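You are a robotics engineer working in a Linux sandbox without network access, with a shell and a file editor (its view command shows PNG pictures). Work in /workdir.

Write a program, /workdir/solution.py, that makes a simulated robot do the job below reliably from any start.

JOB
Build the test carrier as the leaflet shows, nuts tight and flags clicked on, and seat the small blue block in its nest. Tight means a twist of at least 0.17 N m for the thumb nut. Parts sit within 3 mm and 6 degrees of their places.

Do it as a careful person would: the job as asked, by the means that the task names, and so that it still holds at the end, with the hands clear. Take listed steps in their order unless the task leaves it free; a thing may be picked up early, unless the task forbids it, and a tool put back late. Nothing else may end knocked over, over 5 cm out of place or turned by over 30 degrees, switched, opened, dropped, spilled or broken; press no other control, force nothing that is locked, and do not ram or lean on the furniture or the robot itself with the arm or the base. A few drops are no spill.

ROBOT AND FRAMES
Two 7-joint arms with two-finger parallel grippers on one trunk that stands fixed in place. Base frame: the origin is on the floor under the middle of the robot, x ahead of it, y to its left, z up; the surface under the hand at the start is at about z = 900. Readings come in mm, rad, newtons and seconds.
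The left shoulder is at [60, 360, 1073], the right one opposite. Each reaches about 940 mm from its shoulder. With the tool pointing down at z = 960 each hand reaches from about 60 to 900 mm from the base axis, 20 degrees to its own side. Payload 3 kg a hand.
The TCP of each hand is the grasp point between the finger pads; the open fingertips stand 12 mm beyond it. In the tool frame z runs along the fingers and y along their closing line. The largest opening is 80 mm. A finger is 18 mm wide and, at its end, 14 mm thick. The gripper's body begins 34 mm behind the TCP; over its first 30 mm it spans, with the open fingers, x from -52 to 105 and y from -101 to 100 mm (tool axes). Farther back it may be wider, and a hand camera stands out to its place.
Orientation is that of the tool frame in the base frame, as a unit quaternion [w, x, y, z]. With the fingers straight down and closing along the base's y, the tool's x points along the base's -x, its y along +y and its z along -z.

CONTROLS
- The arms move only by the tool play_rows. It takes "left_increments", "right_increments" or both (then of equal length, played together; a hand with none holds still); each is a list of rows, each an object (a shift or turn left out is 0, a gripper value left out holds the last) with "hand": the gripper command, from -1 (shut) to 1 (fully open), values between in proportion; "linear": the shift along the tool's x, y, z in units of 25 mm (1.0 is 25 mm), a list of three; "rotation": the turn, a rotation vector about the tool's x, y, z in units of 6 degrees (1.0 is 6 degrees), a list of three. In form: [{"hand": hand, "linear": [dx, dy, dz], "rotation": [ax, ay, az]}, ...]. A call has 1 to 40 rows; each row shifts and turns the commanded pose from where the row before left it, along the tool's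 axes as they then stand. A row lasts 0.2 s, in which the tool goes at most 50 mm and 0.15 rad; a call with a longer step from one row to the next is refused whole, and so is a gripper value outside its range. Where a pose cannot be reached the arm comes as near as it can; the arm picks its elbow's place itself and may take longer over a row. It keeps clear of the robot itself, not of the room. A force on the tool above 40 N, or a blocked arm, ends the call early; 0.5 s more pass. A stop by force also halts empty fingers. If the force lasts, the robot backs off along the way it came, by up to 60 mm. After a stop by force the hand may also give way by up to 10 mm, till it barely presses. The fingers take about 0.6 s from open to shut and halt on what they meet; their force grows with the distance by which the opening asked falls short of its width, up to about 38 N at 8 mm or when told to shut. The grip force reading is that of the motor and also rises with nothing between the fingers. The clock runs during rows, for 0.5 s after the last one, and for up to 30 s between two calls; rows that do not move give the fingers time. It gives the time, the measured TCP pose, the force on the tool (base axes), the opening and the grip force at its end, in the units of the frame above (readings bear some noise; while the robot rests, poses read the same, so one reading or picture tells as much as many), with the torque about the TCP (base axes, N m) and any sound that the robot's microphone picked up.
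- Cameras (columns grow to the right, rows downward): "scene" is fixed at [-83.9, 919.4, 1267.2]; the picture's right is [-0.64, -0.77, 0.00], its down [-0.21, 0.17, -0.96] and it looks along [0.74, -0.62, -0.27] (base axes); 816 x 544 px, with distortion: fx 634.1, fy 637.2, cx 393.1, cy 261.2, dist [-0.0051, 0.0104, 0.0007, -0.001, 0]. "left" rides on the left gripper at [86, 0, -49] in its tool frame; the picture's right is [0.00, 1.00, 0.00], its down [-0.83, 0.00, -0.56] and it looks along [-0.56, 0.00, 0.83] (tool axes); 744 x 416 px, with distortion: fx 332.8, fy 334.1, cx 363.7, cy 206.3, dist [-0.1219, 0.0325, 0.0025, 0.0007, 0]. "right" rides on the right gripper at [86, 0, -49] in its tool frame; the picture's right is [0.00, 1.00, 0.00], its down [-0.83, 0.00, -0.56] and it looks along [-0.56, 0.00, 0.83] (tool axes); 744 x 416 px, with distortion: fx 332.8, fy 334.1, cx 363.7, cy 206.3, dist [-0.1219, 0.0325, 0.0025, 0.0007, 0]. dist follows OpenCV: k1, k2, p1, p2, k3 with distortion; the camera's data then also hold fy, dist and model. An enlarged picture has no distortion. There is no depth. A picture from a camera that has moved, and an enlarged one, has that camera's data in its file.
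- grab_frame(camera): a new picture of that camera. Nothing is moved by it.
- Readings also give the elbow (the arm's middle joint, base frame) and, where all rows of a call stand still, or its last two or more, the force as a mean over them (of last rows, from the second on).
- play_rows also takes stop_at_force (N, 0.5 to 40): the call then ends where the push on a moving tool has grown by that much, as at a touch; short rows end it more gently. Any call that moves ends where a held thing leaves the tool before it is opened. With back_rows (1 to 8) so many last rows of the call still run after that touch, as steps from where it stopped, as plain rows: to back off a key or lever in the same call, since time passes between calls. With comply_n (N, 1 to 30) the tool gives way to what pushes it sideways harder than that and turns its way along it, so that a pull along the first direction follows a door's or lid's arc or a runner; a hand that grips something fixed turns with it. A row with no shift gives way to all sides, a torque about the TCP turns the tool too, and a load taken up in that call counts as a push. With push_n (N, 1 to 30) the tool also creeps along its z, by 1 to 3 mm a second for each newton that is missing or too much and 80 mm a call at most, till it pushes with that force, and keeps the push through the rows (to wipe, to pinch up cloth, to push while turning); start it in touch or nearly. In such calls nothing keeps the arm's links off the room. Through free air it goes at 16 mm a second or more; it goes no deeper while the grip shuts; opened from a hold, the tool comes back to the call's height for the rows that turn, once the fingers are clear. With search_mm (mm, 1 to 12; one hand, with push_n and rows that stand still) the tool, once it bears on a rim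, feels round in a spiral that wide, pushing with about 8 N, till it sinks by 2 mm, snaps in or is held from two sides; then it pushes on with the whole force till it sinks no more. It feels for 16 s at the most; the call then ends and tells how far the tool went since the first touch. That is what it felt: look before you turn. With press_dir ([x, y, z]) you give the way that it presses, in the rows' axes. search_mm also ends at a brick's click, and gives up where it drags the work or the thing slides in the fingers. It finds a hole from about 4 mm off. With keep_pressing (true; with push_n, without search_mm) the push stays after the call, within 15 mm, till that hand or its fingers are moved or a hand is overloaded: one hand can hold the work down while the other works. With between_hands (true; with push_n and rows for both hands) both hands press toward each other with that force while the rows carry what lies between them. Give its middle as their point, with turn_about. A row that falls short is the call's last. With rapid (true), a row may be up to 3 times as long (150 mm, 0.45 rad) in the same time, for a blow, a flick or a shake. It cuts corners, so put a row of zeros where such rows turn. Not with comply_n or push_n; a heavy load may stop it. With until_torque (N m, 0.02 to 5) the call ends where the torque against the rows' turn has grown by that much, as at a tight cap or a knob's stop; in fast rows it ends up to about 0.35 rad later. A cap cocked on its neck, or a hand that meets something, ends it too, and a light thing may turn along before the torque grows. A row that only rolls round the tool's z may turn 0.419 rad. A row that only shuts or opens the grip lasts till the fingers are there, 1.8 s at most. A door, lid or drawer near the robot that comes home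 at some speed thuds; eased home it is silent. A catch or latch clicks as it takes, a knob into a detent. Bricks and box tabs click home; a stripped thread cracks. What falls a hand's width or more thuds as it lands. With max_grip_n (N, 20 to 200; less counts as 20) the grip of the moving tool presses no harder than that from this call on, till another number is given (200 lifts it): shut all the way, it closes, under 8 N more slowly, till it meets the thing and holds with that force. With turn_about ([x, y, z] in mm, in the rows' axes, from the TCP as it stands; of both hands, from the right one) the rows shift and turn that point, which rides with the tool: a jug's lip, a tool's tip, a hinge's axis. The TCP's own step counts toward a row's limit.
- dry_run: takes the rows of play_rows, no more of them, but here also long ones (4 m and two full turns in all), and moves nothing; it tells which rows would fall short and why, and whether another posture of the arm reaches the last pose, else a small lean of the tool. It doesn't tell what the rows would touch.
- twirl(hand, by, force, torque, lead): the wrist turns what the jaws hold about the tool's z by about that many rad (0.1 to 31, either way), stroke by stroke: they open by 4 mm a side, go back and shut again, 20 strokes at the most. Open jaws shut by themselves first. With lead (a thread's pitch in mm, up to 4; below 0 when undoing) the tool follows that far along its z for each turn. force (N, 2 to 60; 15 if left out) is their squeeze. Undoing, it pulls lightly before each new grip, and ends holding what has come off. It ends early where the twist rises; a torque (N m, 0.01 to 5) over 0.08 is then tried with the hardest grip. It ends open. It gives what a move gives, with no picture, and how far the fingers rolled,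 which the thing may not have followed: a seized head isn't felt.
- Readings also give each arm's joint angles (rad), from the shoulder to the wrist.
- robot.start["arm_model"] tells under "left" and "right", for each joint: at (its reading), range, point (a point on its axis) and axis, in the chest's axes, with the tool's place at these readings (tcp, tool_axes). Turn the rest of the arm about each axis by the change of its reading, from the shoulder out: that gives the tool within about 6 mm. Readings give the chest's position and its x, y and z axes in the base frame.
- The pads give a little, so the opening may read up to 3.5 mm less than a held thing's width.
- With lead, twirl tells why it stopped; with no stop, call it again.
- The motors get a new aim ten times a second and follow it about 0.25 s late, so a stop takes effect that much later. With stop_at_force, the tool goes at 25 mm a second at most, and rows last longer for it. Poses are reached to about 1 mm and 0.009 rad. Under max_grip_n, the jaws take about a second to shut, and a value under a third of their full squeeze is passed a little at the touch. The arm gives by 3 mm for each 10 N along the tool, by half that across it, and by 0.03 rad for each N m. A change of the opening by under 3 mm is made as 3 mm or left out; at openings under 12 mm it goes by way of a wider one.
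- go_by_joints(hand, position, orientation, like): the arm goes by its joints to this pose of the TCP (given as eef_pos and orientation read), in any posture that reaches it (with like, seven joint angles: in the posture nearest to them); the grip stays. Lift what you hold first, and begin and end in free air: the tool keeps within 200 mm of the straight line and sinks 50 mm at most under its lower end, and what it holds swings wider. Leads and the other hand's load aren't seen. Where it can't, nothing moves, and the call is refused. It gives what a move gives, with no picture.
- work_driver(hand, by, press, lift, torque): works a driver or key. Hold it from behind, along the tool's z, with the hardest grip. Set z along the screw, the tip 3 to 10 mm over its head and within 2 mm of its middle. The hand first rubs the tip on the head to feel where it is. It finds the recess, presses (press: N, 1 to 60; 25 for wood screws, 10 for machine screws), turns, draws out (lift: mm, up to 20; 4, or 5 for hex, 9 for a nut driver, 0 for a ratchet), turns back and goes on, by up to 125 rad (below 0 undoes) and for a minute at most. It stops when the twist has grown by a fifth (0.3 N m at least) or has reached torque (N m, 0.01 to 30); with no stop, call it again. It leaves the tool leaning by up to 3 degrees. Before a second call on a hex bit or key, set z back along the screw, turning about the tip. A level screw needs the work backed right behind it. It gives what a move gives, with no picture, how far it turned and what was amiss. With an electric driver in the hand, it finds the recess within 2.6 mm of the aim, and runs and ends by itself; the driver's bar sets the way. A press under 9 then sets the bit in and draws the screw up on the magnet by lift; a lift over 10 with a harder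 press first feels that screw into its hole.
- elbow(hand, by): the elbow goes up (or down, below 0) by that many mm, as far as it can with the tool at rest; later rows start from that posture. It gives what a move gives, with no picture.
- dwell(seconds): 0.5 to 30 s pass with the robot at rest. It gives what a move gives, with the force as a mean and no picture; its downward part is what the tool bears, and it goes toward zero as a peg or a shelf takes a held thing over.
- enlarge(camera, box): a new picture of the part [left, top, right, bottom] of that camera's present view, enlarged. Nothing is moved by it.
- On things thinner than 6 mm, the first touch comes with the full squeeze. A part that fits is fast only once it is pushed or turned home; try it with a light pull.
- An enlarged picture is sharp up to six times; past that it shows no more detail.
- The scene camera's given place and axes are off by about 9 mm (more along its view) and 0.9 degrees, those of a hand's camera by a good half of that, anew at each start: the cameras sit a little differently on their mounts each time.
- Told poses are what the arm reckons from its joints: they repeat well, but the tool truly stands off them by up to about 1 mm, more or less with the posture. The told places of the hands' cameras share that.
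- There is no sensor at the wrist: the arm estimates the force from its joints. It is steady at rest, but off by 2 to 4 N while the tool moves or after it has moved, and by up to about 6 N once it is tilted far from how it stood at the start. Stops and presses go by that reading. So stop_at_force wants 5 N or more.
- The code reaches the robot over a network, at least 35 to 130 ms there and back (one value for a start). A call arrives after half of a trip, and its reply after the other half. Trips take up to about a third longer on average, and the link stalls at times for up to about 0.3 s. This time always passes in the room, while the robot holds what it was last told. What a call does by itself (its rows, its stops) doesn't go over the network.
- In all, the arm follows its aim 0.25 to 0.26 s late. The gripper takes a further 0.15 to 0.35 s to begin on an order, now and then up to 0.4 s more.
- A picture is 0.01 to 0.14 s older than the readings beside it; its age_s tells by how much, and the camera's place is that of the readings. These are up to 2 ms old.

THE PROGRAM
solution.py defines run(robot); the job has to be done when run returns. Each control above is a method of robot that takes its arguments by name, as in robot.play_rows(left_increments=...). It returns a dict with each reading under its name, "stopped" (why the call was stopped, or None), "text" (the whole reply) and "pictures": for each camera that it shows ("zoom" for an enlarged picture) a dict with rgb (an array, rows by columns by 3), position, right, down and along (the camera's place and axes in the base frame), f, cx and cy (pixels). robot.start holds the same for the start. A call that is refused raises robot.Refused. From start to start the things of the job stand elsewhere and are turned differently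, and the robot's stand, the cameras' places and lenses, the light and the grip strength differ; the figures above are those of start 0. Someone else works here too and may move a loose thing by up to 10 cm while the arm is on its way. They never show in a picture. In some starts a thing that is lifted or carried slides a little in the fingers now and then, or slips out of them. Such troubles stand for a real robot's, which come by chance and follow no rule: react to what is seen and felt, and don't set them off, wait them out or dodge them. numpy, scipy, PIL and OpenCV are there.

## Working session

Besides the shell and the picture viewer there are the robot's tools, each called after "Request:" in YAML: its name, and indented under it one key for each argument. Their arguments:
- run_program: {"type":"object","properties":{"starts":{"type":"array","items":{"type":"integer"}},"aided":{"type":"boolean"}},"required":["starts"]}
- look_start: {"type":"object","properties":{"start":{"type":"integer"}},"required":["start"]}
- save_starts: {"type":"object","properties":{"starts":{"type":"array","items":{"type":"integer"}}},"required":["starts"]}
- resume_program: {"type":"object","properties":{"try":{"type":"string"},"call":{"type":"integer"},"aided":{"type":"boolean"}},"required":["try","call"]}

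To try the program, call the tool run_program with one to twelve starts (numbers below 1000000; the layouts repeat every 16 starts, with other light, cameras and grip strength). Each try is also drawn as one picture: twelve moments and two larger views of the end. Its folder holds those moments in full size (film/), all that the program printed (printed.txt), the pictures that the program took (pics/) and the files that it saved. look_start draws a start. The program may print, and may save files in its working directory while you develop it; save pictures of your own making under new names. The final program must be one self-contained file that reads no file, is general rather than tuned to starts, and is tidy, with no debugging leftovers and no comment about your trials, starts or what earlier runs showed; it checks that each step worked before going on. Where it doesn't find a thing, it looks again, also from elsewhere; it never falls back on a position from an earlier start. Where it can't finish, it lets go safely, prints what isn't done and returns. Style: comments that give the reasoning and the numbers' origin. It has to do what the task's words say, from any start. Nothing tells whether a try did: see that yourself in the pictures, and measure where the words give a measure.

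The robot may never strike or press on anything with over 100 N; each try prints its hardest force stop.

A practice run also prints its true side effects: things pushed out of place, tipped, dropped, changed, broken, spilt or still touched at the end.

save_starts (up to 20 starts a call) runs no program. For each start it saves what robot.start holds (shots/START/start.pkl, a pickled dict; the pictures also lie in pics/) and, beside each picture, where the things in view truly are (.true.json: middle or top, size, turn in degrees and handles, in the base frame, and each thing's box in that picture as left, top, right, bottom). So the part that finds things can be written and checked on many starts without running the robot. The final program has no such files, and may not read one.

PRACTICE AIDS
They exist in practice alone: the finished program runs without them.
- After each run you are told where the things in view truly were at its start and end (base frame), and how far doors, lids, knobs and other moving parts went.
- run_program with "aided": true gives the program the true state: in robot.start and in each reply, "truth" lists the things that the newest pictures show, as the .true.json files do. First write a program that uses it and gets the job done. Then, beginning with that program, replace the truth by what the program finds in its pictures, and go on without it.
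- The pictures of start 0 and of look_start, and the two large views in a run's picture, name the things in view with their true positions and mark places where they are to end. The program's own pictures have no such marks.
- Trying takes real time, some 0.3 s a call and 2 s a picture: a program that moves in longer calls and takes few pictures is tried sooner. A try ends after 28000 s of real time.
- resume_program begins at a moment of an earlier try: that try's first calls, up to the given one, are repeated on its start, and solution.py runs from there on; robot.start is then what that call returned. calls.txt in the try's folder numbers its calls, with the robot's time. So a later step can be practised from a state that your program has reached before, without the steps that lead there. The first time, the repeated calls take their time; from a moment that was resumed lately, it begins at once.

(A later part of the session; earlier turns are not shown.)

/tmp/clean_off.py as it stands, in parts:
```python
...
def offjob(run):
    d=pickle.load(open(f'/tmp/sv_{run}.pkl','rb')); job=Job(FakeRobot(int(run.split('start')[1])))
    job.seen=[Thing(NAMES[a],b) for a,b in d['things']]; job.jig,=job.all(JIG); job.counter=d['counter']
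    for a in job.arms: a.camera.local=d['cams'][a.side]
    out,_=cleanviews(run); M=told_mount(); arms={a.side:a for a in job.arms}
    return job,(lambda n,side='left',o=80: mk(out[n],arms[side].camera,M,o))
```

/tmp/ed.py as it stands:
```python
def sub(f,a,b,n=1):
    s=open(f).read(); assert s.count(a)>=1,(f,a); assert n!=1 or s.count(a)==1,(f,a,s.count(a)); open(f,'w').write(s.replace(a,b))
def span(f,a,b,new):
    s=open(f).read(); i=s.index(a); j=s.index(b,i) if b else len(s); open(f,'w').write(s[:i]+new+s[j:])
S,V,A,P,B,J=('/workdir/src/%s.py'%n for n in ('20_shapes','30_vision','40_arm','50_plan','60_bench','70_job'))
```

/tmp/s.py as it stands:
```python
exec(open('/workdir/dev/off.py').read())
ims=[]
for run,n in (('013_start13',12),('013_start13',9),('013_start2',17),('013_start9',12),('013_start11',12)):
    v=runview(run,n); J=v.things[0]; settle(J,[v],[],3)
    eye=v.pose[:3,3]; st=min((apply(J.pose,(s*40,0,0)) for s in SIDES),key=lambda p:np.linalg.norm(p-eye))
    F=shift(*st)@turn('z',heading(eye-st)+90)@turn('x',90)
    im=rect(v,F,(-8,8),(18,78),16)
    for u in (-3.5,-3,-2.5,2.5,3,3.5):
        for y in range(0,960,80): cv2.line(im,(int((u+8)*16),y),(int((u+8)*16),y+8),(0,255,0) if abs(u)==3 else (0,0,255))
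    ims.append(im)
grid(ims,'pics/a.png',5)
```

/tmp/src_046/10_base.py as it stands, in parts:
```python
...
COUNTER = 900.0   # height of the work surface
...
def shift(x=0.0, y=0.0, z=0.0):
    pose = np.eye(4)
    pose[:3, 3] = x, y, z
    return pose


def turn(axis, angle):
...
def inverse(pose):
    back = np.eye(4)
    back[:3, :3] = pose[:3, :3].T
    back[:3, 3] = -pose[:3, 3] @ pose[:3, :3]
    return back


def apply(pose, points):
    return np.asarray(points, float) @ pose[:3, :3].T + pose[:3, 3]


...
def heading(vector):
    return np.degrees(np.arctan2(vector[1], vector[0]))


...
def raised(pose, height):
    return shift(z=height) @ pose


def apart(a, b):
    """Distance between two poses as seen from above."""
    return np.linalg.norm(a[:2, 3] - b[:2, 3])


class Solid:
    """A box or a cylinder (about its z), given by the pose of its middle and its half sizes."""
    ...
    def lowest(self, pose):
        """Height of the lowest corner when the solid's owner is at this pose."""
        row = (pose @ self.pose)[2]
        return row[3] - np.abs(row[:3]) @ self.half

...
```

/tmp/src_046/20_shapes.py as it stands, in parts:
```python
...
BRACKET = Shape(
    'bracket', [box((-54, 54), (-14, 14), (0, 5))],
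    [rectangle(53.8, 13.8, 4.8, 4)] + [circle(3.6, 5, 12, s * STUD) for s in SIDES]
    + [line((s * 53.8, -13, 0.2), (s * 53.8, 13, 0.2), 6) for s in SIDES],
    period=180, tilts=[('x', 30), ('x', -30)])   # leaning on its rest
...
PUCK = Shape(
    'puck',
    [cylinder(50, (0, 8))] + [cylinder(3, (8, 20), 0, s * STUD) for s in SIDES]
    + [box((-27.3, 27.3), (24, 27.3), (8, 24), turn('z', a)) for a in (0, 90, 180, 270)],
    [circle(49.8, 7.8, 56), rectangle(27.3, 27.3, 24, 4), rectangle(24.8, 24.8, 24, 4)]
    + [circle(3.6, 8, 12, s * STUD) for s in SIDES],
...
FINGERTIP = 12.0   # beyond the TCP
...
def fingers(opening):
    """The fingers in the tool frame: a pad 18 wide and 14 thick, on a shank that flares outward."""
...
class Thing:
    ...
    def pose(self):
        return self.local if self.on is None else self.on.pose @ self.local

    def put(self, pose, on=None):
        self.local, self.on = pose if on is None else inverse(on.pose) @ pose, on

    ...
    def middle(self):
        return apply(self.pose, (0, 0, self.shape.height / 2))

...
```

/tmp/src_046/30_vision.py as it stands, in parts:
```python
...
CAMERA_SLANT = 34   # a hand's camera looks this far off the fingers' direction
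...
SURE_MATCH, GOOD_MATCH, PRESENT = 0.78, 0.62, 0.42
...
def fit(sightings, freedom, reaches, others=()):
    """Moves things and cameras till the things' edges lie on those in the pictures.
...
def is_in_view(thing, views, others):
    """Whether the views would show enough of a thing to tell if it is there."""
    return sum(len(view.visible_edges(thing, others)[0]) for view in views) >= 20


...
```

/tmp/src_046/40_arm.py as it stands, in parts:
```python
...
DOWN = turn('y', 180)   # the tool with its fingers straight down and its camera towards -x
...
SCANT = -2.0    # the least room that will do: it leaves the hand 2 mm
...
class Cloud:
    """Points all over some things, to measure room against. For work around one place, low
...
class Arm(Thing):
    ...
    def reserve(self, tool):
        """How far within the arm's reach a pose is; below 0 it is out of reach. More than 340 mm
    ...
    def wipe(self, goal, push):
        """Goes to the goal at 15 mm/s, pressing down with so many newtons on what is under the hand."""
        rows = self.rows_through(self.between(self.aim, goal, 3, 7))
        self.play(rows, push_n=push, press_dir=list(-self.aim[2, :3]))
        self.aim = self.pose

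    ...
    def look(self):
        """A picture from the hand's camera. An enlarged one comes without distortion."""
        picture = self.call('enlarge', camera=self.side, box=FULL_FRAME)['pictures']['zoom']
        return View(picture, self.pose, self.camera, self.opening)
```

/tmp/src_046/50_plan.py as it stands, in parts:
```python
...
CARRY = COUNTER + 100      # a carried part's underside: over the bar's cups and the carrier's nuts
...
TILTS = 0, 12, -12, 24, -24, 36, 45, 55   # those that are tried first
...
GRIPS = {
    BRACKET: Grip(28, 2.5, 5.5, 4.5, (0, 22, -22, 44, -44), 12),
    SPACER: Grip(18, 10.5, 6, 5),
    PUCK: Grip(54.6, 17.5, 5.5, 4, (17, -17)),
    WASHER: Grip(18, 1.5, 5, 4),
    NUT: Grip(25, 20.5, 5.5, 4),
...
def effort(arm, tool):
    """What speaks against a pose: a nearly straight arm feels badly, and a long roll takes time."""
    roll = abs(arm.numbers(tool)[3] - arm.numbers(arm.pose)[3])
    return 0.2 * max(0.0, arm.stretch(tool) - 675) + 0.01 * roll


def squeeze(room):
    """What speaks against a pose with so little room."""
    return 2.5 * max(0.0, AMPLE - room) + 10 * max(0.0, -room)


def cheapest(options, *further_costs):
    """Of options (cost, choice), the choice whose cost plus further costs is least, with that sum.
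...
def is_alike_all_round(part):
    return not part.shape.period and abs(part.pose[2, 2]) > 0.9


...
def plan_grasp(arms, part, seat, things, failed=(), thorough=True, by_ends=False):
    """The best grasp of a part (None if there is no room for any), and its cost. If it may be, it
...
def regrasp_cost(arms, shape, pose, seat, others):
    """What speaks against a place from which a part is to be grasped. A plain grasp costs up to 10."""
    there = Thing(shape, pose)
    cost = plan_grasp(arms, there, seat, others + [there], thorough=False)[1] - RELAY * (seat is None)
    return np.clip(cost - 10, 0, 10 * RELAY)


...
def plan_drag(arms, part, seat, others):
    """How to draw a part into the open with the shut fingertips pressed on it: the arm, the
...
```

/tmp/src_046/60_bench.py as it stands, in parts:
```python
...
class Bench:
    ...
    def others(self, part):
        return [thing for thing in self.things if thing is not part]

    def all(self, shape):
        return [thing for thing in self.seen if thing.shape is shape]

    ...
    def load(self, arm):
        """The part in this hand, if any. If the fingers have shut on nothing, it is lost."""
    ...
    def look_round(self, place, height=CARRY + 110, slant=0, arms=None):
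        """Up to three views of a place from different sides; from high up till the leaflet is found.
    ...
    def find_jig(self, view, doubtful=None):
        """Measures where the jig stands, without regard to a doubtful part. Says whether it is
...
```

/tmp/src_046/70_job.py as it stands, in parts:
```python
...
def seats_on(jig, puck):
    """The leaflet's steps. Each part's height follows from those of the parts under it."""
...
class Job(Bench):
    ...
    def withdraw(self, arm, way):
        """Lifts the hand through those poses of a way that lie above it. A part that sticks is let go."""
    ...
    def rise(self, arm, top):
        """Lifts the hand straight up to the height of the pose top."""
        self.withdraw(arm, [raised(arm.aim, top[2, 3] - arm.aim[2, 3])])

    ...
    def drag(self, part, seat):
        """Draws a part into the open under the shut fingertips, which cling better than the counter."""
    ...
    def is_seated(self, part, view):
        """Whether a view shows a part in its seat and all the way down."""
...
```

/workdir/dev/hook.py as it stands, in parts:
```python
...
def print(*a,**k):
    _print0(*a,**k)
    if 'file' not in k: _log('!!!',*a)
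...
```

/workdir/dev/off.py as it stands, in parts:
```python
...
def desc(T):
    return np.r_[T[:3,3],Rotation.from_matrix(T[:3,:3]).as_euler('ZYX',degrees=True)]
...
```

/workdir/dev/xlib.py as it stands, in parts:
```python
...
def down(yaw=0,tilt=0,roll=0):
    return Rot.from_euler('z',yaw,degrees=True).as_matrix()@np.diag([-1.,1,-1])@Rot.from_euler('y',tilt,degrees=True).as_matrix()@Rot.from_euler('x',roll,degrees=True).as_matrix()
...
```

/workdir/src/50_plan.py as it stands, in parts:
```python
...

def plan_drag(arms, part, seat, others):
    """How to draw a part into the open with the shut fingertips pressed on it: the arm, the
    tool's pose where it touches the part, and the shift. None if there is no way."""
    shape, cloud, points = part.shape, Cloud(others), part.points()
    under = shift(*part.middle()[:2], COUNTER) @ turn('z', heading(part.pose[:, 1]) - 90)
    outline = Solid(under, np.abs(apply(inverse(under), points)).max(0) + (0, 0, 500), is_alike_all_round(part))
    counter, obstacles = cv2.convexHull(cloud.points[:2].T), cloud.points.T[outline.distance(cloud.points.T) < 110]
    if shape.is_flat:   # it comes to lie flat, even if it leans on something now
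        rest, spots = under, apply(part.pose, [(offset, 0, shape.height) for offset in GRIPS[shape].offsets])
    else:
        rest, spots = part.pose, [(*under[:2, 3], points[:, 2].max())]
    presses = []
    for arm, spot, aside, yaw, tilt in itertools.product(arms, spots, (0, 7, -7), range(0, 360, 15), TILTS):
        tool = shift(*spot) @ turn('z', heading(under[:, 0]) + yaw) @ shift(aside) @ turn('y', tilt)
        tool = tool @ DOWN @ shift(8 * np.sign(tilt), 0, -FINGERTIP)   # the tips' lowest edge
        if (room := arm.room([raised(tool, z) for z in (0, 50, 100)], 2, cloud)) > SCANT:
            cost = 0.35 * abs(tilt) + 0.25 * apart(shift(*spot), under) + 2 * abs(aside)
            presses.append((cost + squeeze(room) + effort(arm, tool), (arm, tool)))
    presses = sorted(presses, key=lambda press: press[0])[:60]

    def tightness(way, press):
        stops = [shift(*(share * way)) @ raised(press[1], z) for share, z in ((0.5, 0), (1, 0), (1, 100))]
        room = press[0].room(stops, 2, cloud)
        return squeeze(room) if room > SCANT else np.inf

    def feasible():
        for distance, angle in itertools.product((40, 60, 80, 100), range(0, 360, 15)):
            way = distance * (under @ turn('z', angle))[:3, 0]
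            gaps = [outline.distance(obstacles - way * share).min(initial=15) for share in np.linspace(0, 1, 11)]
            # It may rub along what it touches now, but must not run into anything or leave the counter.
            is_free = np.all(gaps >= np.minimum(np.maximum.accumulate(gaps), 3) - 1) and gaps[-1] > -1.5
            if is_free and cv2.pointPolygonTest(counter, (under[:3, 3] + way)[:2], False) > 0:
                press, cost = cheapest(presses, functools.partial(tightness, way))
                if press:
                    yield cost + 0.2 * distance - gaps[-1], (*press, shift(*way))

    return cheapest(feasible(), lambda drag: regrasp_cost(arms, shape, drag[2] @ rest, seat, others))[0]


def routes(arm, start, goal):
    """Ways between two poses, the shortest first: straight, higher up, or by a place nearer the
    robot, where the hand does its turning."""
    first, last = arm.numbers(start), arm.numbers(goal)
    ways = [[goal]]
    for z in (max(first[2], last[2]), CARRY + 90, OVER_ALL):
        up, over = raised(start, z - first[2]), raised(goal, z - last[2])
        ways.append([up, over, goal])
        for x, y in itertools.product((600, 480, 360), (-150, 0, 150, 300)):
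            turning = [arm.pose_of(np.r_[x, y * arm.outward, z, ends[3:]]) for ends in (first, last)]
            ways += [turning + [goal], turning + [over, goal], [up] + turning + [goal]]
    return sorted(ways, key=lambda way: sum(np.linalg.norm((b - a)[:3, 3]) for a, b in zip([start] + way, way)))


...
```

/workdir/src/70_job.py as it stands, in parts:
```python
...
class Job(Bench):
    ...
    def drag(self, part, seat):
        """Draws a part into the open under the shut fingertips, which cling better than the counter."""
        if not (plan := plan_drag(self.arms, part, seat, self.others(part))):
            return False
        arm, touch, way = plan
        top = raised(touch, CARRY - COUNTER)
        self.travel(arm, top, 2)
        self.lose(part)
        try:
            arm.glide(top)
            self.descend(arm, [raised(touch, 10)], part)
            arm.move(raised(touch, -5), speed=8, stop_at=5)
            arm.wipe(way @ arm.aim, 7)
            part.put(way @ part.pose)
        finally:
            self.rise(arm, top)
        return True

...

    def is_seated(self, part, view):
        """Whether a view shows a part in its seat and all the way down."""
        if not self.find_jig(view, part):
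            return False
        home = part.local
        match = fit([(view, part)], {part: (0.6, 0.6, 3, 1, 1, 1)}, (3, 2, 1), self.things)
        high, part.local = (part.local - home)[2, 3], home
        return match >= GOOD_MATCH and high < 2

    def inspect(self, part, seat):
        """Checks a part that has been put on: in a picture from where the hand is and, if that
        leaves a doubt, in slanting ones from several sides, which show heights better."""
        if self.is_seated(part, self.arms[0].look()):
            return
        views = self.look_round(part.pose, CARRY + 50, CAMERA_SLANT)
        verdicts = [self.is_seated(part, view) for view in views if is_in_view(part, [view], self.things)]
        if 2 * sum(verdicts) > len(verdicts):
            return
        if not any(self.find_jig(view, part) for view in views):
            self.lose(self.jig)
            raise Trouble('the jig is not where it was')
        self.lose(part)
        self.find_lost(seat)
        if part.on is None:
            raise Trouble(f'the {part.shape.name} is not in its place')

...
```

```bash
cd /workdir; export OMP_NUM_THREADS=1 OPENBLAS_NUM_THREADS=1
python3 - <<'E'
exec(open('/tmp/ed.py').read())
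span(P,'def plan_drag','def routes','''def plan_drag(arms, part, seat, others):
    """How to draw a part into the open with the shut fingertips pressed on it: the arm, the tool's
    pose where it touches the part and the one that it comes from, and the shift. None if there is no way."""
    shape, cloud, points = part.shape, Cloud(others), part.points()
    under = shift(*part.middle()[:2], COUNTER) @ turn('z', heading(part.pose[:, 1]) - 90)
    outline = Solid(under, np.abs(apply(inverse(under), points)).max(0) + (0, 0, 500), is_alike_all_round(part))
    counter, obstacles = cv2.convexHull(cloud.points[:2].T), cloud.points.T[outline.distance(cloud.points.T) < 110]
    obstacles = obstacles[obstacles[:, 2] < points[:, 2].max() + 15]   # it can pass under the rest
    if shape.is_flat:   # it comes to lie flat, even if it leans on something now
        rest, spots = under, apply(part.pose, [(offset, 0, shape.height) for offset in GRIPS[shape].offsets])
    else:
        rest, spots = part.pose, [(*under[:2, 3], points[:, 2].max())]
    presses = []
    for arm, spot, aside, yaw, tilt in itertools.product(arms, spots, (0, 7, -7), range(0, 360, 15), TILTS):
        tool = shift(*spot) @ turn('z', heading(under[:, 0]) + yaw) @ shift(aside) @ turn('y', tilt)
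        tool = tool @ DOWN @ shift(8 * np.sign(tilt), 0, -FINGERTIP)   # the tips' lowest edge
        # The hand comes from straight above or, as under the leaflet, about along its fingers.
        for back in (np.array([0, 0, 100]), np.r_[-130 * tool[:2, 2], 100]):
            stops = [tool, raised(tool, 10), shift(*(back / 2)) @ tool, shift(*back) @ tool]
            if (room := arm.room(stops, 2, cloud)) > SCANT:
                cost = 0.35 * abs(tilt) + 0.25 * apart(shift(*spot), under) + 2 * abs(aside)
                presses.append((cost + squeeze(room) + effort(arm, tool), (arm, tool, stops[-1])))
                break
    presses = sorted(presses, key=lambda press: press[0])[:60]

    def tightness(way, press):
        arm, tool, top = press
        room = arm.room([shift(*(way / 2)) @ tool, shift(*way) @ tool, shift(*way) @ top], 2, cloud)
        return squeeze(room) if room > SCANT else np.inf

    def feasible():
        for distance, angle in itertools.product((40, 60, 80, 100), range(0, 360, 15)):
            way = distance * (under @ turn('z', angle))[:3, 0]
            gaps = [outline.distance(obstacles - way * share).min(initial=15) for share in np.linspace(0, 1, 11)]
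            # It may rub along what it touches now, but must not run into anything or leave the counter.
            is_free = np.all(gaps >= np.minimum(np.maximum.accumulate(gaps), 3) - 1) and gaps[-1] > -1.5
            if is_free and cv2.pointPolygonTest(counter, (under[:3, 3] + way)[:2], False) > 0:
                press, cost = cheapest(presses, functools.partial(tightness, way))
                if press:
                    yield cost + 0.2 * distance - gaps[-1], (*press, shift(*way))

    return cheapest(feasible(), lambda drag: regrasp_cost(arms, shape, drag[-1] @ rest, seat, others))[0]


''')
sub(J,'''        arm, touch, way = plan
        top = raised(touch, CARRY - COUNTER)
''','''        arm, touch, top, way = plan
''')
sub(J,'''            arm.wipe(way @ arm.aim, 7)
            part.put(way @ part.pose)
        finally:
            self.rise(arm, top)
''','''            top = way @ top
            arm.wipe(way @ arm.aim, 7)
            part.put(way @ part.pose)
        finally:
            self.withdraw(arm, [top])
''')
span(J,'    def is_seated','        if not any(self.find_jig','''    def is_seated(self, part, views):
        """Whether the views, on the whole, show a part in its seat and all the way down."""
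        home, matches, heights = part.local, [], []
        for view in views:
            if is_in_view(part, [view], self.things) and self.find_jig(view, part):
                matches.append(fit([(view, part)], {part: (0.6, 0.6, 3, 1, 1, 1)}, (3, 2, 1), self.things))
                heights.append((part.local - home)[2, 3])
                part.local = home
        return bool(matches) and np.mean(matches) >= GOOD_MATCH and np.median(heights) < 2

    def inspect(self, part, seat):
        """Checks a part that has been put on: in a picture from where the hand is and, while there
        is a doubt, in slanting ones from several sides, which show heights better. In the nest's
        shadow a washer hardly stands out, so a single view may well miss it."""
        if self.is_seated(part, [self.arms[0].look()]):
            return
        views = []
        for height in (CARRY + 50, CARRY + 35):
            views += self.look_round(part.pose, height, CAMERA_SLANT)
            if self.is_seated(part, views):
                return
''')
E
cat > /tmp/a118c.py <<'E'
exec(open('/tmp/clean_off.py').read())
job,V=offjob('046_start118')
b,=job.all(BRACKET); puck,=job.all(PUCK); seat=seats_on(job.jig,puck)[0]
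b.put(pickle.load(open('/tmp/b118.pkl','rb')))
for k in range(3):
    t=time.time(); p=plan_drag(job.arms,b,seat,job.others(b)); print(time.time()-t)
    if not p: break
    print(p[0].side,desc(p[1]),desc(p[2]),p[3][:3,3]); b.put(p[3]@b.pose); print(desc(b.pose))
    g,c=plan_grasp(job.arms,b,seat,job.things)
    if g: print('grasp',g.room,g.bends,c); break
E
python3 /tmp/a118c.py; grep -n "is_seated\|plan_drag" -r src dev/*.py dev/*.sh
```

```text
8.100743532180786
src/50_plan.py:275:def plan_drag(arms, part, seat, others):
src/70_job.py:73:        if not (plan := plan_drag(self.arms, part, seat, self.others(part))):
src/70_job.py:263:    def is_seated(self, part, views):
src/70_job.py:277:        if self.is_seated(part, [self.arms[0].look()]):
src/70_job.py:282:            if self.is_seated(part, views):
dev/t21.py:31:        dr=part.shape.is_flat and plan_drag(job.arms,part,seat,others)
dev/t22.py:9:    dr=plan_drag(job.arms,part,None,job.others(part))
```

```bash
cd /workdir; export OMP_NUM_THREADS=1 OPENBLAS_NUM_THREADS=1
cat > /tmp/a118d.py <<'E'
exec(open('/tmp/clean_off.py').read())
job,V=offjob('046_start118')
part,=job.all(BRACKET); puck,=job.all(PUCK); seat=seats_on(job.jig,puck)[0]
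part.put(pickle.load(open('/tmp/b118.pkl','rb'))); others=job.others(part); arms=job.arms
shape, cloud, points = part.shape, Cloud(others), part.points()
under = shift(*part.middle()[:2], COUNTER) @ turn('z', heading(part.pose[:, 1]) - 90)
print(desc(under))
outline = Solid(under, np.abs(apply(inverse(under), points)).max(0) + (0, 0, 500), is_alike_all_round(part))
counter, obstacles = cv2.convexHull(cloud.points[:2].T), cloud.points.T[outline.distance(cloud.points.T) < 110]
obstacles = obstacles[obstacles[:, 2] < points[:, 2].max() + 15]
spots=apply(part.pose, [(offset, 0, shape.height) for offset in GRIPS[shape].offsets])
P=[]
for arm, spot, aside, yaw, tilt in itertools.product(arms, spots, (0, 7, -7), range(0, 360, 15), TILTS):
    tool = shift(*spot) @ turn('z', heading(under[:, 0]) + yaw) @ shift(aside) @ turn('y', tilt)
    tool = tool @ DOWN @ shift(8 * np.sign(tilt), 0, -FINGERTIP)
    if arm.room([tool],2,cloud)>SCANT:
        back=np.r_[-130 * tool[:2, 2], 100]
        print(arm.side,spot.round(),aside,yaw,tilt,[round(float(arm.room([t],2,cloud,-99)),1) for t in (tool, raised(tool, 10), shift(*(back / 2)) @ tool, shift(*back) @ tool)],np.round([arm.reserve(tool),*arm.gaps(tool,2,cloud)],1),np.round([arm.reserve(shift(*back) @ tool),*arm.gaps(shift(*back) @ tool,2,cloud)],1))
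for angle in range(0,360,15):
    way = 100 * (under @ turn('z', angle))[:3, 0]
    print(angle,way.round(),np.round([outline.distance(obstacles - way * share).min(initial=15) for share in np.linspace(0, 1, 11)],1))
top(job.things,'/tmp/t118.png',(430,800),(-50,420),2.2)
E
python3 /tmp/a118d.py
```

```text
[554.15 254.06 900.   165.24   0.     0.  ]
left [533. 260. 908.] 7 120 36 [-2.0, -4.7, 15.3, 18.0] [92.6 -1.4 -2.  50.1] [ 96.3  18.   63.  140.4]
left [533. 260. 908.] 7 120 45 [-1.8, 2.6, 18.0, 18.0] [90.6 -1.8  6.7 59.4] [ 89.7  18.   63.  176.4]
left [533. 260. 908.] 7 135 45 [-1.8, 1.6, 15.5, 18.0] [96.7 -1.8 19.5 25.6] [ 88.1  18.   63.  148.7]
left [597. 243. 908.] 0 90 45 [-0.8, -4.3, 9.4, 18.0] [65.3 -0.8 19.5 63.5] [ 79.2  18.   63.  174.9]
left [597. 243. 908.] 0 105 24 [-0.7, -0.4, -13.5, -12.5] [86.6 -0.7 20.1 18.5] [ 97.1 -12.5  63.   97.7]
left [597. 243. 908.] 0 105 36 [-1.2, -4.8, -12.1, 18.0] [83.9 -1.2 19.8 31.5] [ 91.7  18.   63.  154.2]
left [597. 243. 908.] 7 90 36 [-0.8, -0.1, -8.1, 18.0] [71.6 -0.8 14.2 49.7] [ 85.7  18.   63.  144. ]
left [597. 243. 908.] 7 105 24 [4.7, -0.4, -13.7, -9.8] [87.1  4.7 20.1 18.3] [ 97.3  -9.8  63.  104.1]
left [597. 243. 908.] 7 105 36 [-1.7, -5.0, -6.6, 18.0] [84.5 -1.7 15.8 35. ] [ 91.9  18.   63.  160.7]
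left [597. 243. 908.] -7 105 36 [-1.4, -4.6, -14.7, 16.6] [83.3 -1.4 19.8 28.5] [ 91.5  16.6  63.  147.6]
right [575. 248. 908.] -7 330 -24 [-1.8, -5.3, 1.0, -9.3] [ 6.9 -1.8 20.1 13.2] [-9.3 13.7 63.  63.3]
0 [-97.  25.   0.] [ -5.1 -12.1 -14.  -14.  -14.  -14.  -14.  -14.  -14.  -14.  -13.2]
15 [-100.   -0.    0.] [ -5.1 -12.7 -13.7 -13.6 -13.9 -14.  -13.8 -13.9 -13.  -10.4  -7.8]
30 [-96. -26.   0.] [ -5.1 -12.9 -13.6 -13.7 -13.7  -8.7 -10.4 -12.6 -11.7  -3.1   5.6]
45 [-86. -50.   0.] [ -5.1 -11.5 -12.8 -12.5 -13.8 -13.9 -13.8 -13.9 -14.   -7.6  -0.6]
60 [-70. -71.   0.] [ -5.1 -11.8 -13.2 -13.7 -13.9 -14.  -13.9 -10.6  -2.    6.7  15. ]
75 [-50. -87.   0.] [ -5.1  -9.4 -11.3 -14.  -13.9 -13.9 -13.3  -3.7   0.6   3.2   5.7]
90 [-25. -97.   0.] [ -5.1  -8.6 -12.7 -14.  -13.9 -13.9 -11.3  -1.3  -7.2 -13.8 -12.8]
105 [   0. -100.    0.] [ -5.1  -6.  -13.4 -14.  -14.  -13.9 -13.3  -3.7  -4.5 -14.  -13.4]
120 [ 26. -96.   0.] [ -5.1  -4.9 -12.9 -14.  -14.  -14.  -13.9  -7.8   0.2  -5.1 -13.8]
135 [ 50. -86.   0.] [ -5.1  -4.1 -11.2 -14.  -14.  -14.  -13.9 -13.8  -6.7   0.5   2.1]
150 [ 71. -70.   0.] [ -5.1  -2.7  -8.5 -13.8 -13.9 -13.9 -14.  -13.9 -14.  -11.1  -5.4]
165 [ 87. -50.   0.] [ -5.1  -1.   -5.1  -8.4 -11.  -13.6 -14.  -13.8 -13.9 -14.  -14. ]
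180 [ 97. -25.   0.] [-5.1  0.9 -0.6 -0.6 -0.6 -0.6 -0.6 -0.6 -0.6 -0.6 -0.6]
195 [100.   0.   0.] [-5.1  2.8  4.6  7.2  9.7 12.3 14.9 15.  15.  15.  15. ]
210 [96. 26.  0.] [-5.1  1.9  9.4 14.4 15.  15.  15.  15.  15.  15.  15. ]
225 [86. 50.  0.] [-5.1  2.   9.9 15.  15.  15.  15.  15.  15.   9.3  5.1]
240 [70. 71.  0.] [ -5.1  -0.1   6.8  14.1  15.   15.   15.   11.7   3.   -5.7 -12.6]
255 [50. 87.  0.] [ -5.1  -0.7   3.6   8.1  13.5  15.   14.3   4.7  -5.  -13.4 -13.7]
270 [25. 97.  0.] [ -5.1  -3.3  -1.6   2.    3.9   7.2   9.8   2.3  -7.7 -13.8 -13.4]
285 [ -0. 100.   0.] [ -5.1  -5.9  -5.   -4.1  -4.9  -4.   -3.8  -3.9  -5.  -13.4 -12.9]
300 [-26.  96.   0.] [ -5.1  -7.2  -9.8 -11.3 -12.3 -12.7 -13.5 -12.6 -13.8 -12.9 -13.7]
315 [-50.  86.   0.] [ -5.1  -8.8 -13.2 -12.  -13.8 -13.9 -13.6 -13.7 -14.  -13.7 -14. ]
330 [-71.  70.   0.] [ -5.1 -10.9 -11.7 -13.2 -13.5 -13.8 -13.7 -13.7 -13.8 -13.9 -14. ]
345 [-87.  50.   0.] [ -5.1 -13.  -13.4 -13.9 -13.7 -13.6 -14.  -13.9 -13.8 -13.9 -13.7]
```

View /tmp/t118.png

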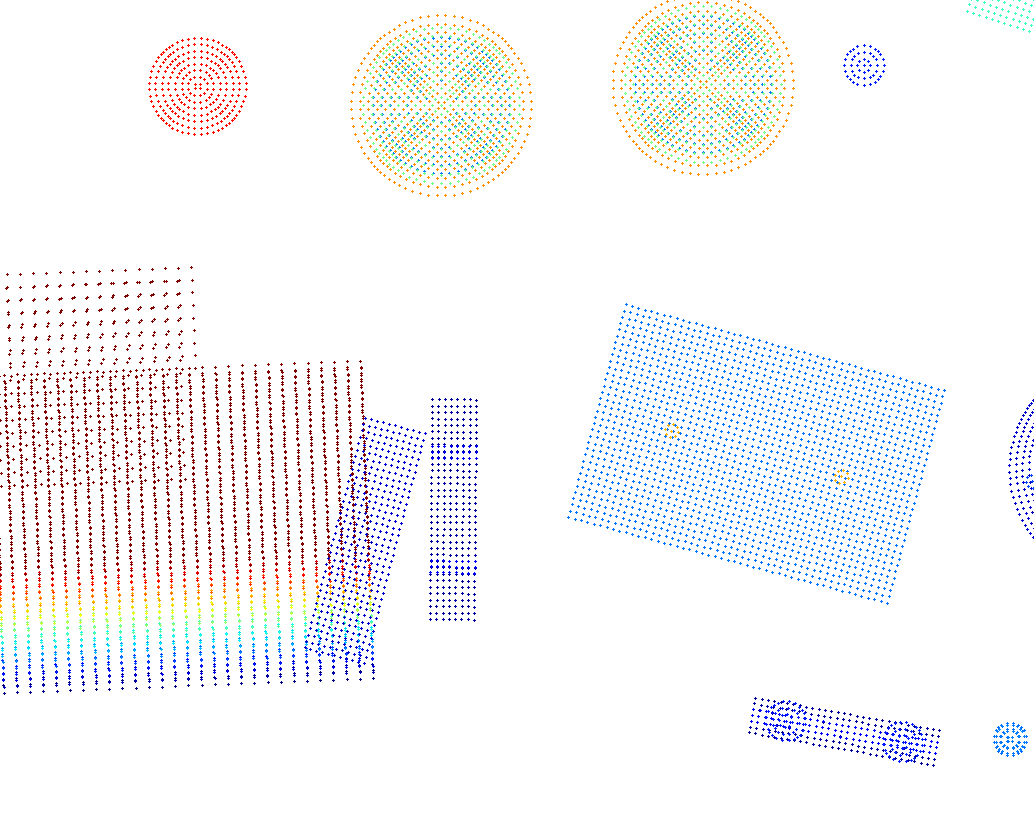

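```bash
cd /workdir; export OMP_NUM_THREADS=1 OPENBLAS_NUM_THREADS=1
cat > /tmp/a118e.py <<'E'
exec(open('/tmp/clean_off.py').read())
job,V=offjob('046_start118')
part,=job.all(BRACKET); puck,=job.all(PUCK); seat=seats_on(job.jig,puck)[0]
part.put(pickle.load(open('/tmp/b118.pkl','rb'))); others=job.others(part); arms=job.arms
shape, cloud, points = part.shape, Cloud(others), part.points()
rng=np.random.default_rng(int(sys.argv[1])); t=time.time(); n=0
while time.time()-t<40:
    n+=1
    arm=arms[rng.integers(2)]; off=rng.uniform(-48,48); side=rng.uniform(-8,8); yaw=rng.uniform(0,360); tilt=rng.uniform(-32,55); lean=rng.uniform(-20,20)
    tool=part.pose@shift(off,side,5)@turn('z',yaw)@turn('x',lean)@turn('y',tilt)@DOWN@shift(8*np.sign(tilt),0,-FINGERTIP)
    tool=raised(tool,908-min(p.lowest(tool) for p in fingers(2).solids))
    if arm.room([tool,raised(tool,6)],2,cloud)>SCANT:
        rs=[]
        for back in (np.array([0,0,100]),np.r_[-130*tool[:2,2],100],np.r_[-200*tool[:2,2],100]):
            rs.append(arm.room([shift(*(back*s))@tool for s in (0,.25,.5,1)],2,cloud,-30))
        if max(rs)>SCANT:
            print(arm.side,np.round([off,side,yaw,tilt,lean]),np.round(rs,1),'drag',[round(float(arm.room([shift(d)@tool],2,cloud,-30)),1) for d in (20,40,60,80,100)])
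print(n)
E
python3 /tmp/a118e.py 0 > /tmp/e0 & python3 /tmp/a118e.py 1 >/tmp/e1; wait; cat /tmp/e0 /tmp/e1 | head -70
python3 - <<'E'
exec(open('/tmp/clean_off.py').read())
job,V=offjob('046_start118')
b,=job.all(BRACKET); puck,=job.all(PUCK); seat=seats_on(job.jig,puck)[0]; p=pickle.load(open('/tmp/b118.pkl','rb'))
for d in (40,60,80,100):
    b.put(shift(d,0,0)@p); g,c=plan_grasp(job.arms,b,seat,job.things); print(d,g and (g.room,g.bends),c)
E
```

```text
left [-18.   4. 103.  35. -19.] [-19.9   5.4   5.4] drag [-8.4, -20.8, -21.6, -22.0, -21.9]
right [ 12.   1. 140.  32.  17.] [-21.8   0.1   0.1] drag [1.9, -7.3, -15.4, -18.7, -7.7]
left [-42.   4. 101.  27.  -9.] [-19.1  -3.5  -0. ] drag [-15.7, -20.1, -29.3, -31.2, -30.0]
right [-36.   4.  87.  38. -16.] [-12.3  -1.9  -3.6] drag [-5.7, -8.0, -15.3, -18.8, -19.0]
left [ 15.  -7. 132.  48.  10.] [-21.4   3.8   0.1] drag [-6.0, -17.0, -15.2, -11.6, -14.5]
right [ -5.   2. 175.  28.  14.] [-27.3   0.3  -4.9] drag [-5.3, -10.2, -25.5, -40.9, -56.5]
left [-1.  6. 98. 40. 20.] [-17.4   1.8   1.8] drag [-7.8, -17.9, -14.8, -4.7, -9.3]
left [  3.  -1. 115.  42.  19.] [-13.2   1.2   1.2] drag [-2.4, -14.1, -17.9, -8.2, -12.3]
right [-22.   5. 161.  24.  11.] [-18.6  -0.3  -0.3] drag [-8.0, -18.1, -13.2, -26.0, -41.6]
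right [-17.   0.  86.  45. -16.] [-15.9  -0.6  -0.6] drag [-4.4, -8.6, -9.1, -16.4, -18.8]
right [  6.   5. 156.  46.   6.] [-21.1  -0.8 -14.2] drag [-12.1, -17.7, -24.8, -40.8, -57.1]
left [-14.   3. 156.  42.  17.] [-14.7   2.7  -0. ] drag [-10.1, -13.1, -13.1, -12.9, -18.0]
left [ -4.   2. 104.  45. -19.] [-16.2   0.2  -1.1] drag [0.2, -10.1, -20.8, -21.9, -21.8]
left [ 10.  -7. 163.  33.  16.] [-26.8   0.2   0.2] drag [-8.6, -22.6, -33.4, -36.1, -34.8]
right [ -5.   0. 141.  31.  16.] [-19.9   4.5   4.5] drag [-4.7, -14.2, -18.7, -9.1, -3.6]
right [-20.   6. 150.  37.  15.] [-1.3  1.5  1.5] drag [-8.3, -14.9, -12.4, -9.5, -18.8]
right [  8.   1. 159.  44.   8.] [-19.7   2.4  -9.4] drag [-6.7, -18.0, -23.2, -39.1, -55.2]
right [ -9.  -7. 134.  42.  13.] [-21.8  -1.3  -1.4] drag [-12.3, -19.4, -8.3, -10.8, -18.8]
right [-48.  -5. 324. -31.  -7.] [-10.8   1.4  -0.1] drag [2.9, -8.9, -24.5, -40.3, -56.2]
left [ -4.   0. 126.  43.  15.] [-23.7   4.8   3.9] drag [-8.3, -18.5, -14.1, -14.3, -18.5]
right [ 11.   6. 128.  42.  19.] [-13.7   1.1   1.1] drag [1.1, -7.2, -17.3, -15.6, -10.7]
right [  6.  -5. 159.  42.  18.] [-23.    3.7   3.7] drag [-1.5, -13.0, -13.9, -17.5, -33.5]
right [-38.  -3. 307. -18.   2.] [-13.9  -5.7  -1.7] drag [-2.1, -15.5, -30.2, -45.2, -60.4]
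right [  4.   1. 161.  31.  12.] [-25.8   3.    3. ] drag [-2.5, -8.6, -19.9, -21.1, -36.6]
right [ -3.   3. 148.  46.  18.] [-23.8   1.4   1.4] drag [-2.8, -11.2, -18.3, -14.9, -14.2]
right [-13.   2. 156.  28.  16.] [-20.8   6.8   6.8] drag [-2.4, -14.9, -17.9, -8.0, -18.2]
left [ -3.   6. 155.  39.  14.] [-18.5   7.8   7.8] drag [-4.9, -11.1, -12.0, -9.3, -11.5]
right [-17.   2. 133.  30.  18.] [-12.1   2.4   2.4] drag [-8.5, -18.2, -14.0, -5.3, -13.3]
right [-46.   3.  90.  35. -18.] [-1.4 -5.5 -8.3] drag [-8.2, -17.8, -18.9, -20.8, -19.9]
left [-17.   1. 112.  38. -14.] [-18.   -5.1   0.4] drag [-9.2, -21.4, -21.9, -22.0, -22.0]
left [-39.  -1. 159.  17.  19.] [-18.5  -0.9  -0.9] drag [-10.6, -19.3, -26.1, -39.0, -43.1]
right [  2.   8. 132.  35.  16.] [-15.1   2.4   2.4] drag [-0.5, -10.9, -19.7, -11.2, -11.5]
left [ 14.  -5. 142.  48.  10.] [-25.    1.6   1.6] drag [-5.5, -17.4, -14.1, -8.5, -15.4]
right [ -6.  -7. 136.  29.  19.] [-22.7   0.3   0.3] drag [-8.7, -14.8, -19.5, -8.8, -0.1]
right [ 17.  -0. 135.  44.  14.] [-18.5   5.6   5.6] drag [4.4, -8.9, -19.0, -12.3, -8.3]
right [-10.   3. 156.  31.  17.] [-21.4  10.9  10.9] drag [-1.4, -14.0, -18.2, -9.1, -18.1]
right [ 17.   8. 140.  46.  13.] [-16.7   3.9  -4.8] drag [4.5, -8.9, -14.2, -9.6, -15.3]
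left [-31.   0. 112.  46. -10.] [-14.6   0.7  -8.1] drag [-14.5, -21.7, -21.8, -21.9, -21.9]
left [ -6.  -3. 112.  40.  17.] [-17.4   1.9   1.9] drag [-9.4, -19.5, -13.1, -11.3, -16.2]
left [  7.  -1. 163.  34.  18.] [-21.5   8.    8. ] drag [-4.8, -15.4, -21.3, -21.3, -20.4]
right [  4.  -4. 146.  38.  19.] [-21.7   3.5   3.5] drag [3.5, -8.8, -18.7, -11.8, -6.5]
left [ 23.   4. 141.  46.   8.] [-17.7   5.2  -1.4] drag [0.6, -12.7, -19.7, -7.7, -14.3]
left [-19.   3. 149.  46.  18.] [-3.1  0.4 -2.1] drag [-11.2, -17.4, -15.2, -15.4, -18.9]
right [  4.   1. 151.  46.  18.] [-16.4   1.5   1.5] drag [-2.0, -8.7, -19.0, -15.0, -14.5]
left [-12.   6. 153.  29.  17.] [-20.5  11.6  11.6] drag [-1.7, -12.6, -20.0, -16.2, -16.8]
left [-14.   5. 157.  27.  10.] [-19.1   0.3   0.3] drag [-11.2, -27.0, -41.2, -46.6, -44.9]
left [-14.   5. 150.  31.  11.] [-12.2   0.2   0.2] drag [-8.8, -18.6, -25.8, -27.5, -26.4]
right [  2.  -7. 136.  44.  19.] [-19.2   0.2   0.2] drag [-2.3, -13.7, -18.5, -7.0, -13.1]
right [-40.   2. 330. -23.  -8.] [-11.2   5.1   5.1] drag [5.4, -1.4, -16.6, -32.0, -47.6]
right [ -4.  -4. 152.  25.  19.] [-22.    3.7   3.7] drag [-3.3, -9.1, -19.1, -14.6, -4.1]
right [-20.  -1. 156.  36.  13.] [-4.2 -0.5 -0.5] drag [-14.4, -18.5, -11.0, -26.9, -42.9]
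left [  5.   1. 149.  30.  19.] [-21.7   5.1   5.1] drag [3.4, -4.8, -15.2, -17.0, -14.8]
left [ -2.  -5. 144.  29.  15.] [-22.6  -0.5  -0.5] drag [-8.3, -14.0, -19.1, -21.3, -29.3]
right [-16.   1. 128.  41.  18.] [-11.3  -0.7  -0.7] drag [-12.3, -19.0, -10.2, -14.4, -18.6]
left [ 13.   7. 113.  39.   6.] [-18.5   2.    2. ] drag [-10.0, -18.4, -12.0, -13.4, -18.6]
right [-41.  -5. 325. -23.  -5.] [-14.8   2.2   2.2] drag [4.1, -10.8, -25.9, -41.2, -56.7]
right [  7.   2. 128.  42.  14.] [-19.5  -1.3  -1.3] drag [-3.7, -14.1, -18.3, -9.6, -17.8]
right [ -2.   3. 158.  33.   7.] [-22.3  -1.9  -1.9] drag [-8.9, -16.9, -16.9, -32.4, -48.0]
left [ 13.  -5. 119.  53.  11.] [-21.    3.2   3.2] drag [-5.7, -18.2, -14.2, -14.6, -18.7]
left [-42.   6.  94.  37.  -3.] [-15.   -5.3  -1.9] drag [-5.5, -17.0, -18.6, -18.4, -18.4]
left [ 20.   0. 141.  48.   4.] [-20.7  -0.5  -0.5] drag [-8.5, -19.5, -11.8, -16.2, -20.1]
left [ 10.   2. 105.  47.   8.] [-21.7   1.    1. ] drag [-11.1, -18.6, -10.5, -13.1, -18.1]
left [  2.   2. 151.  41.  16.] [-17.1   6.9   6.9] drag [-0.9, -12.1, -14.8, -11.5, -9.3]
right [ 22.  -5. 160.  49.  17.] [-21.  -1.  -1.] drag [-2.2, -15.5, -16.3, -21.3, -37.5]
right [ 10.   3. 161.  41.  15.] [-21.    7.5   7.5] drag [2.9, -9.8, -11.8, -17.7, -33.7]
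right [  2.   7. 152.  42.  11.] [-18.6  10.9  10.9] drag [-4.5, -13.6, -12.6, -11.3, -27.4]
left [-14.  -2. 117.  52. -16.] [-19.3  -1.4  -6.8] drag [-11.9, -21.7, -21.9, -22.0, -22.0]
left [ -4.  -2. 117.  37.  12.] [-22.5  -1.8  -1.8] drag [-13.0, -18.3, -9.7, -15.5, -18.2]
right [-14.  -2. 147.  38.  15.] [-12.8   2.5   2.5] drag [-10.4, -19.2, -10.0, -7.5, -17.3]
left [-43.   7.  90.  42. -13.] [-14.3  -0.9  -0.9] drag [0.4, -8.9, -15.6, -19.0, -24.8]
40 None inf
60 None inf
80 None inf
100 None inf
```

```bash
cd /workdir; sed -n 38,62p runs/046_start118/calls.txt; ls runs/046_start118/film; for r in runs/*_start*; do n=${r##*start}; if [ $((n%16)) = 6 ] && [ -f $r/printed.txt ]; then echo "$r: $(grep -i -m3 'bracket' $r/printed.txt | cut -c1-100 | tr '\n' '|')"; fi; done | tail -22
```

```text
38 94.5 s enlarge
39 95.7 s play_rows
40 97.1 s play_rows
41 98.1 s play_rows
42 100.4 s play_rows
43 101.6 s play_rows
44 103.6 s play_rows
45 105.5 s play_rows
46 105.6 s enlarge
47 111.9 s play_rows
48 112.0 s enlarge
49 115.5 s play_rows
50 115.6 s enlarge
51 146.8 s play_rows
52 146.8 s enlarge
53 156.3 s play_rows
54 157.9 s play_rows
55 158.0 s enlarge
56 164.5 s play_rows
57 164.6 s enlarge
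58 201.1 s play_rows
59 201.2 s enlarge
60 209.2 s play_rows
61 209.2 s enlarge
62 212.1 s play_rows
00_0s.png
01_19s.png
02_41s.png
03_60s.png
04_94s.png
05_147s.png
06_201s.png
07_261s.png
08_396s.png
09_453s.png
10_609s.png
11_701s.png
runs/012_start6: 
runs/021_start38: 
runs/022_start38: 
runs/024_start102: Setback: the bracket does not go on.|Setback: the bracket does not go on.|Setback: there is no room to set the bracket down.|
runs/025_start102: 
runs/026_start70: 
runs/026_start86: Setback: the bracket has not come along.|Setback: there is no room to grasp the bracket.|Setback: there is no room to grasp the bracket.|
runs/027_start86: Setback: there is no room to grasp the bracket.|
runs/029_start1014: Setback: the bracket does not go on.|
runs/031_start1030: 
runs/032_start1046: 
runs/033_start1046: 
runs/036_start1062: 
runs/043_start1078: 
runs/043_start1094: 
runs/045_start1094: 
runs/046_start118: Setback: the bracket has not come along.|Setback: there is no room to grasp the bracket.|Setback: there is no room to grasp the bracket.|
```

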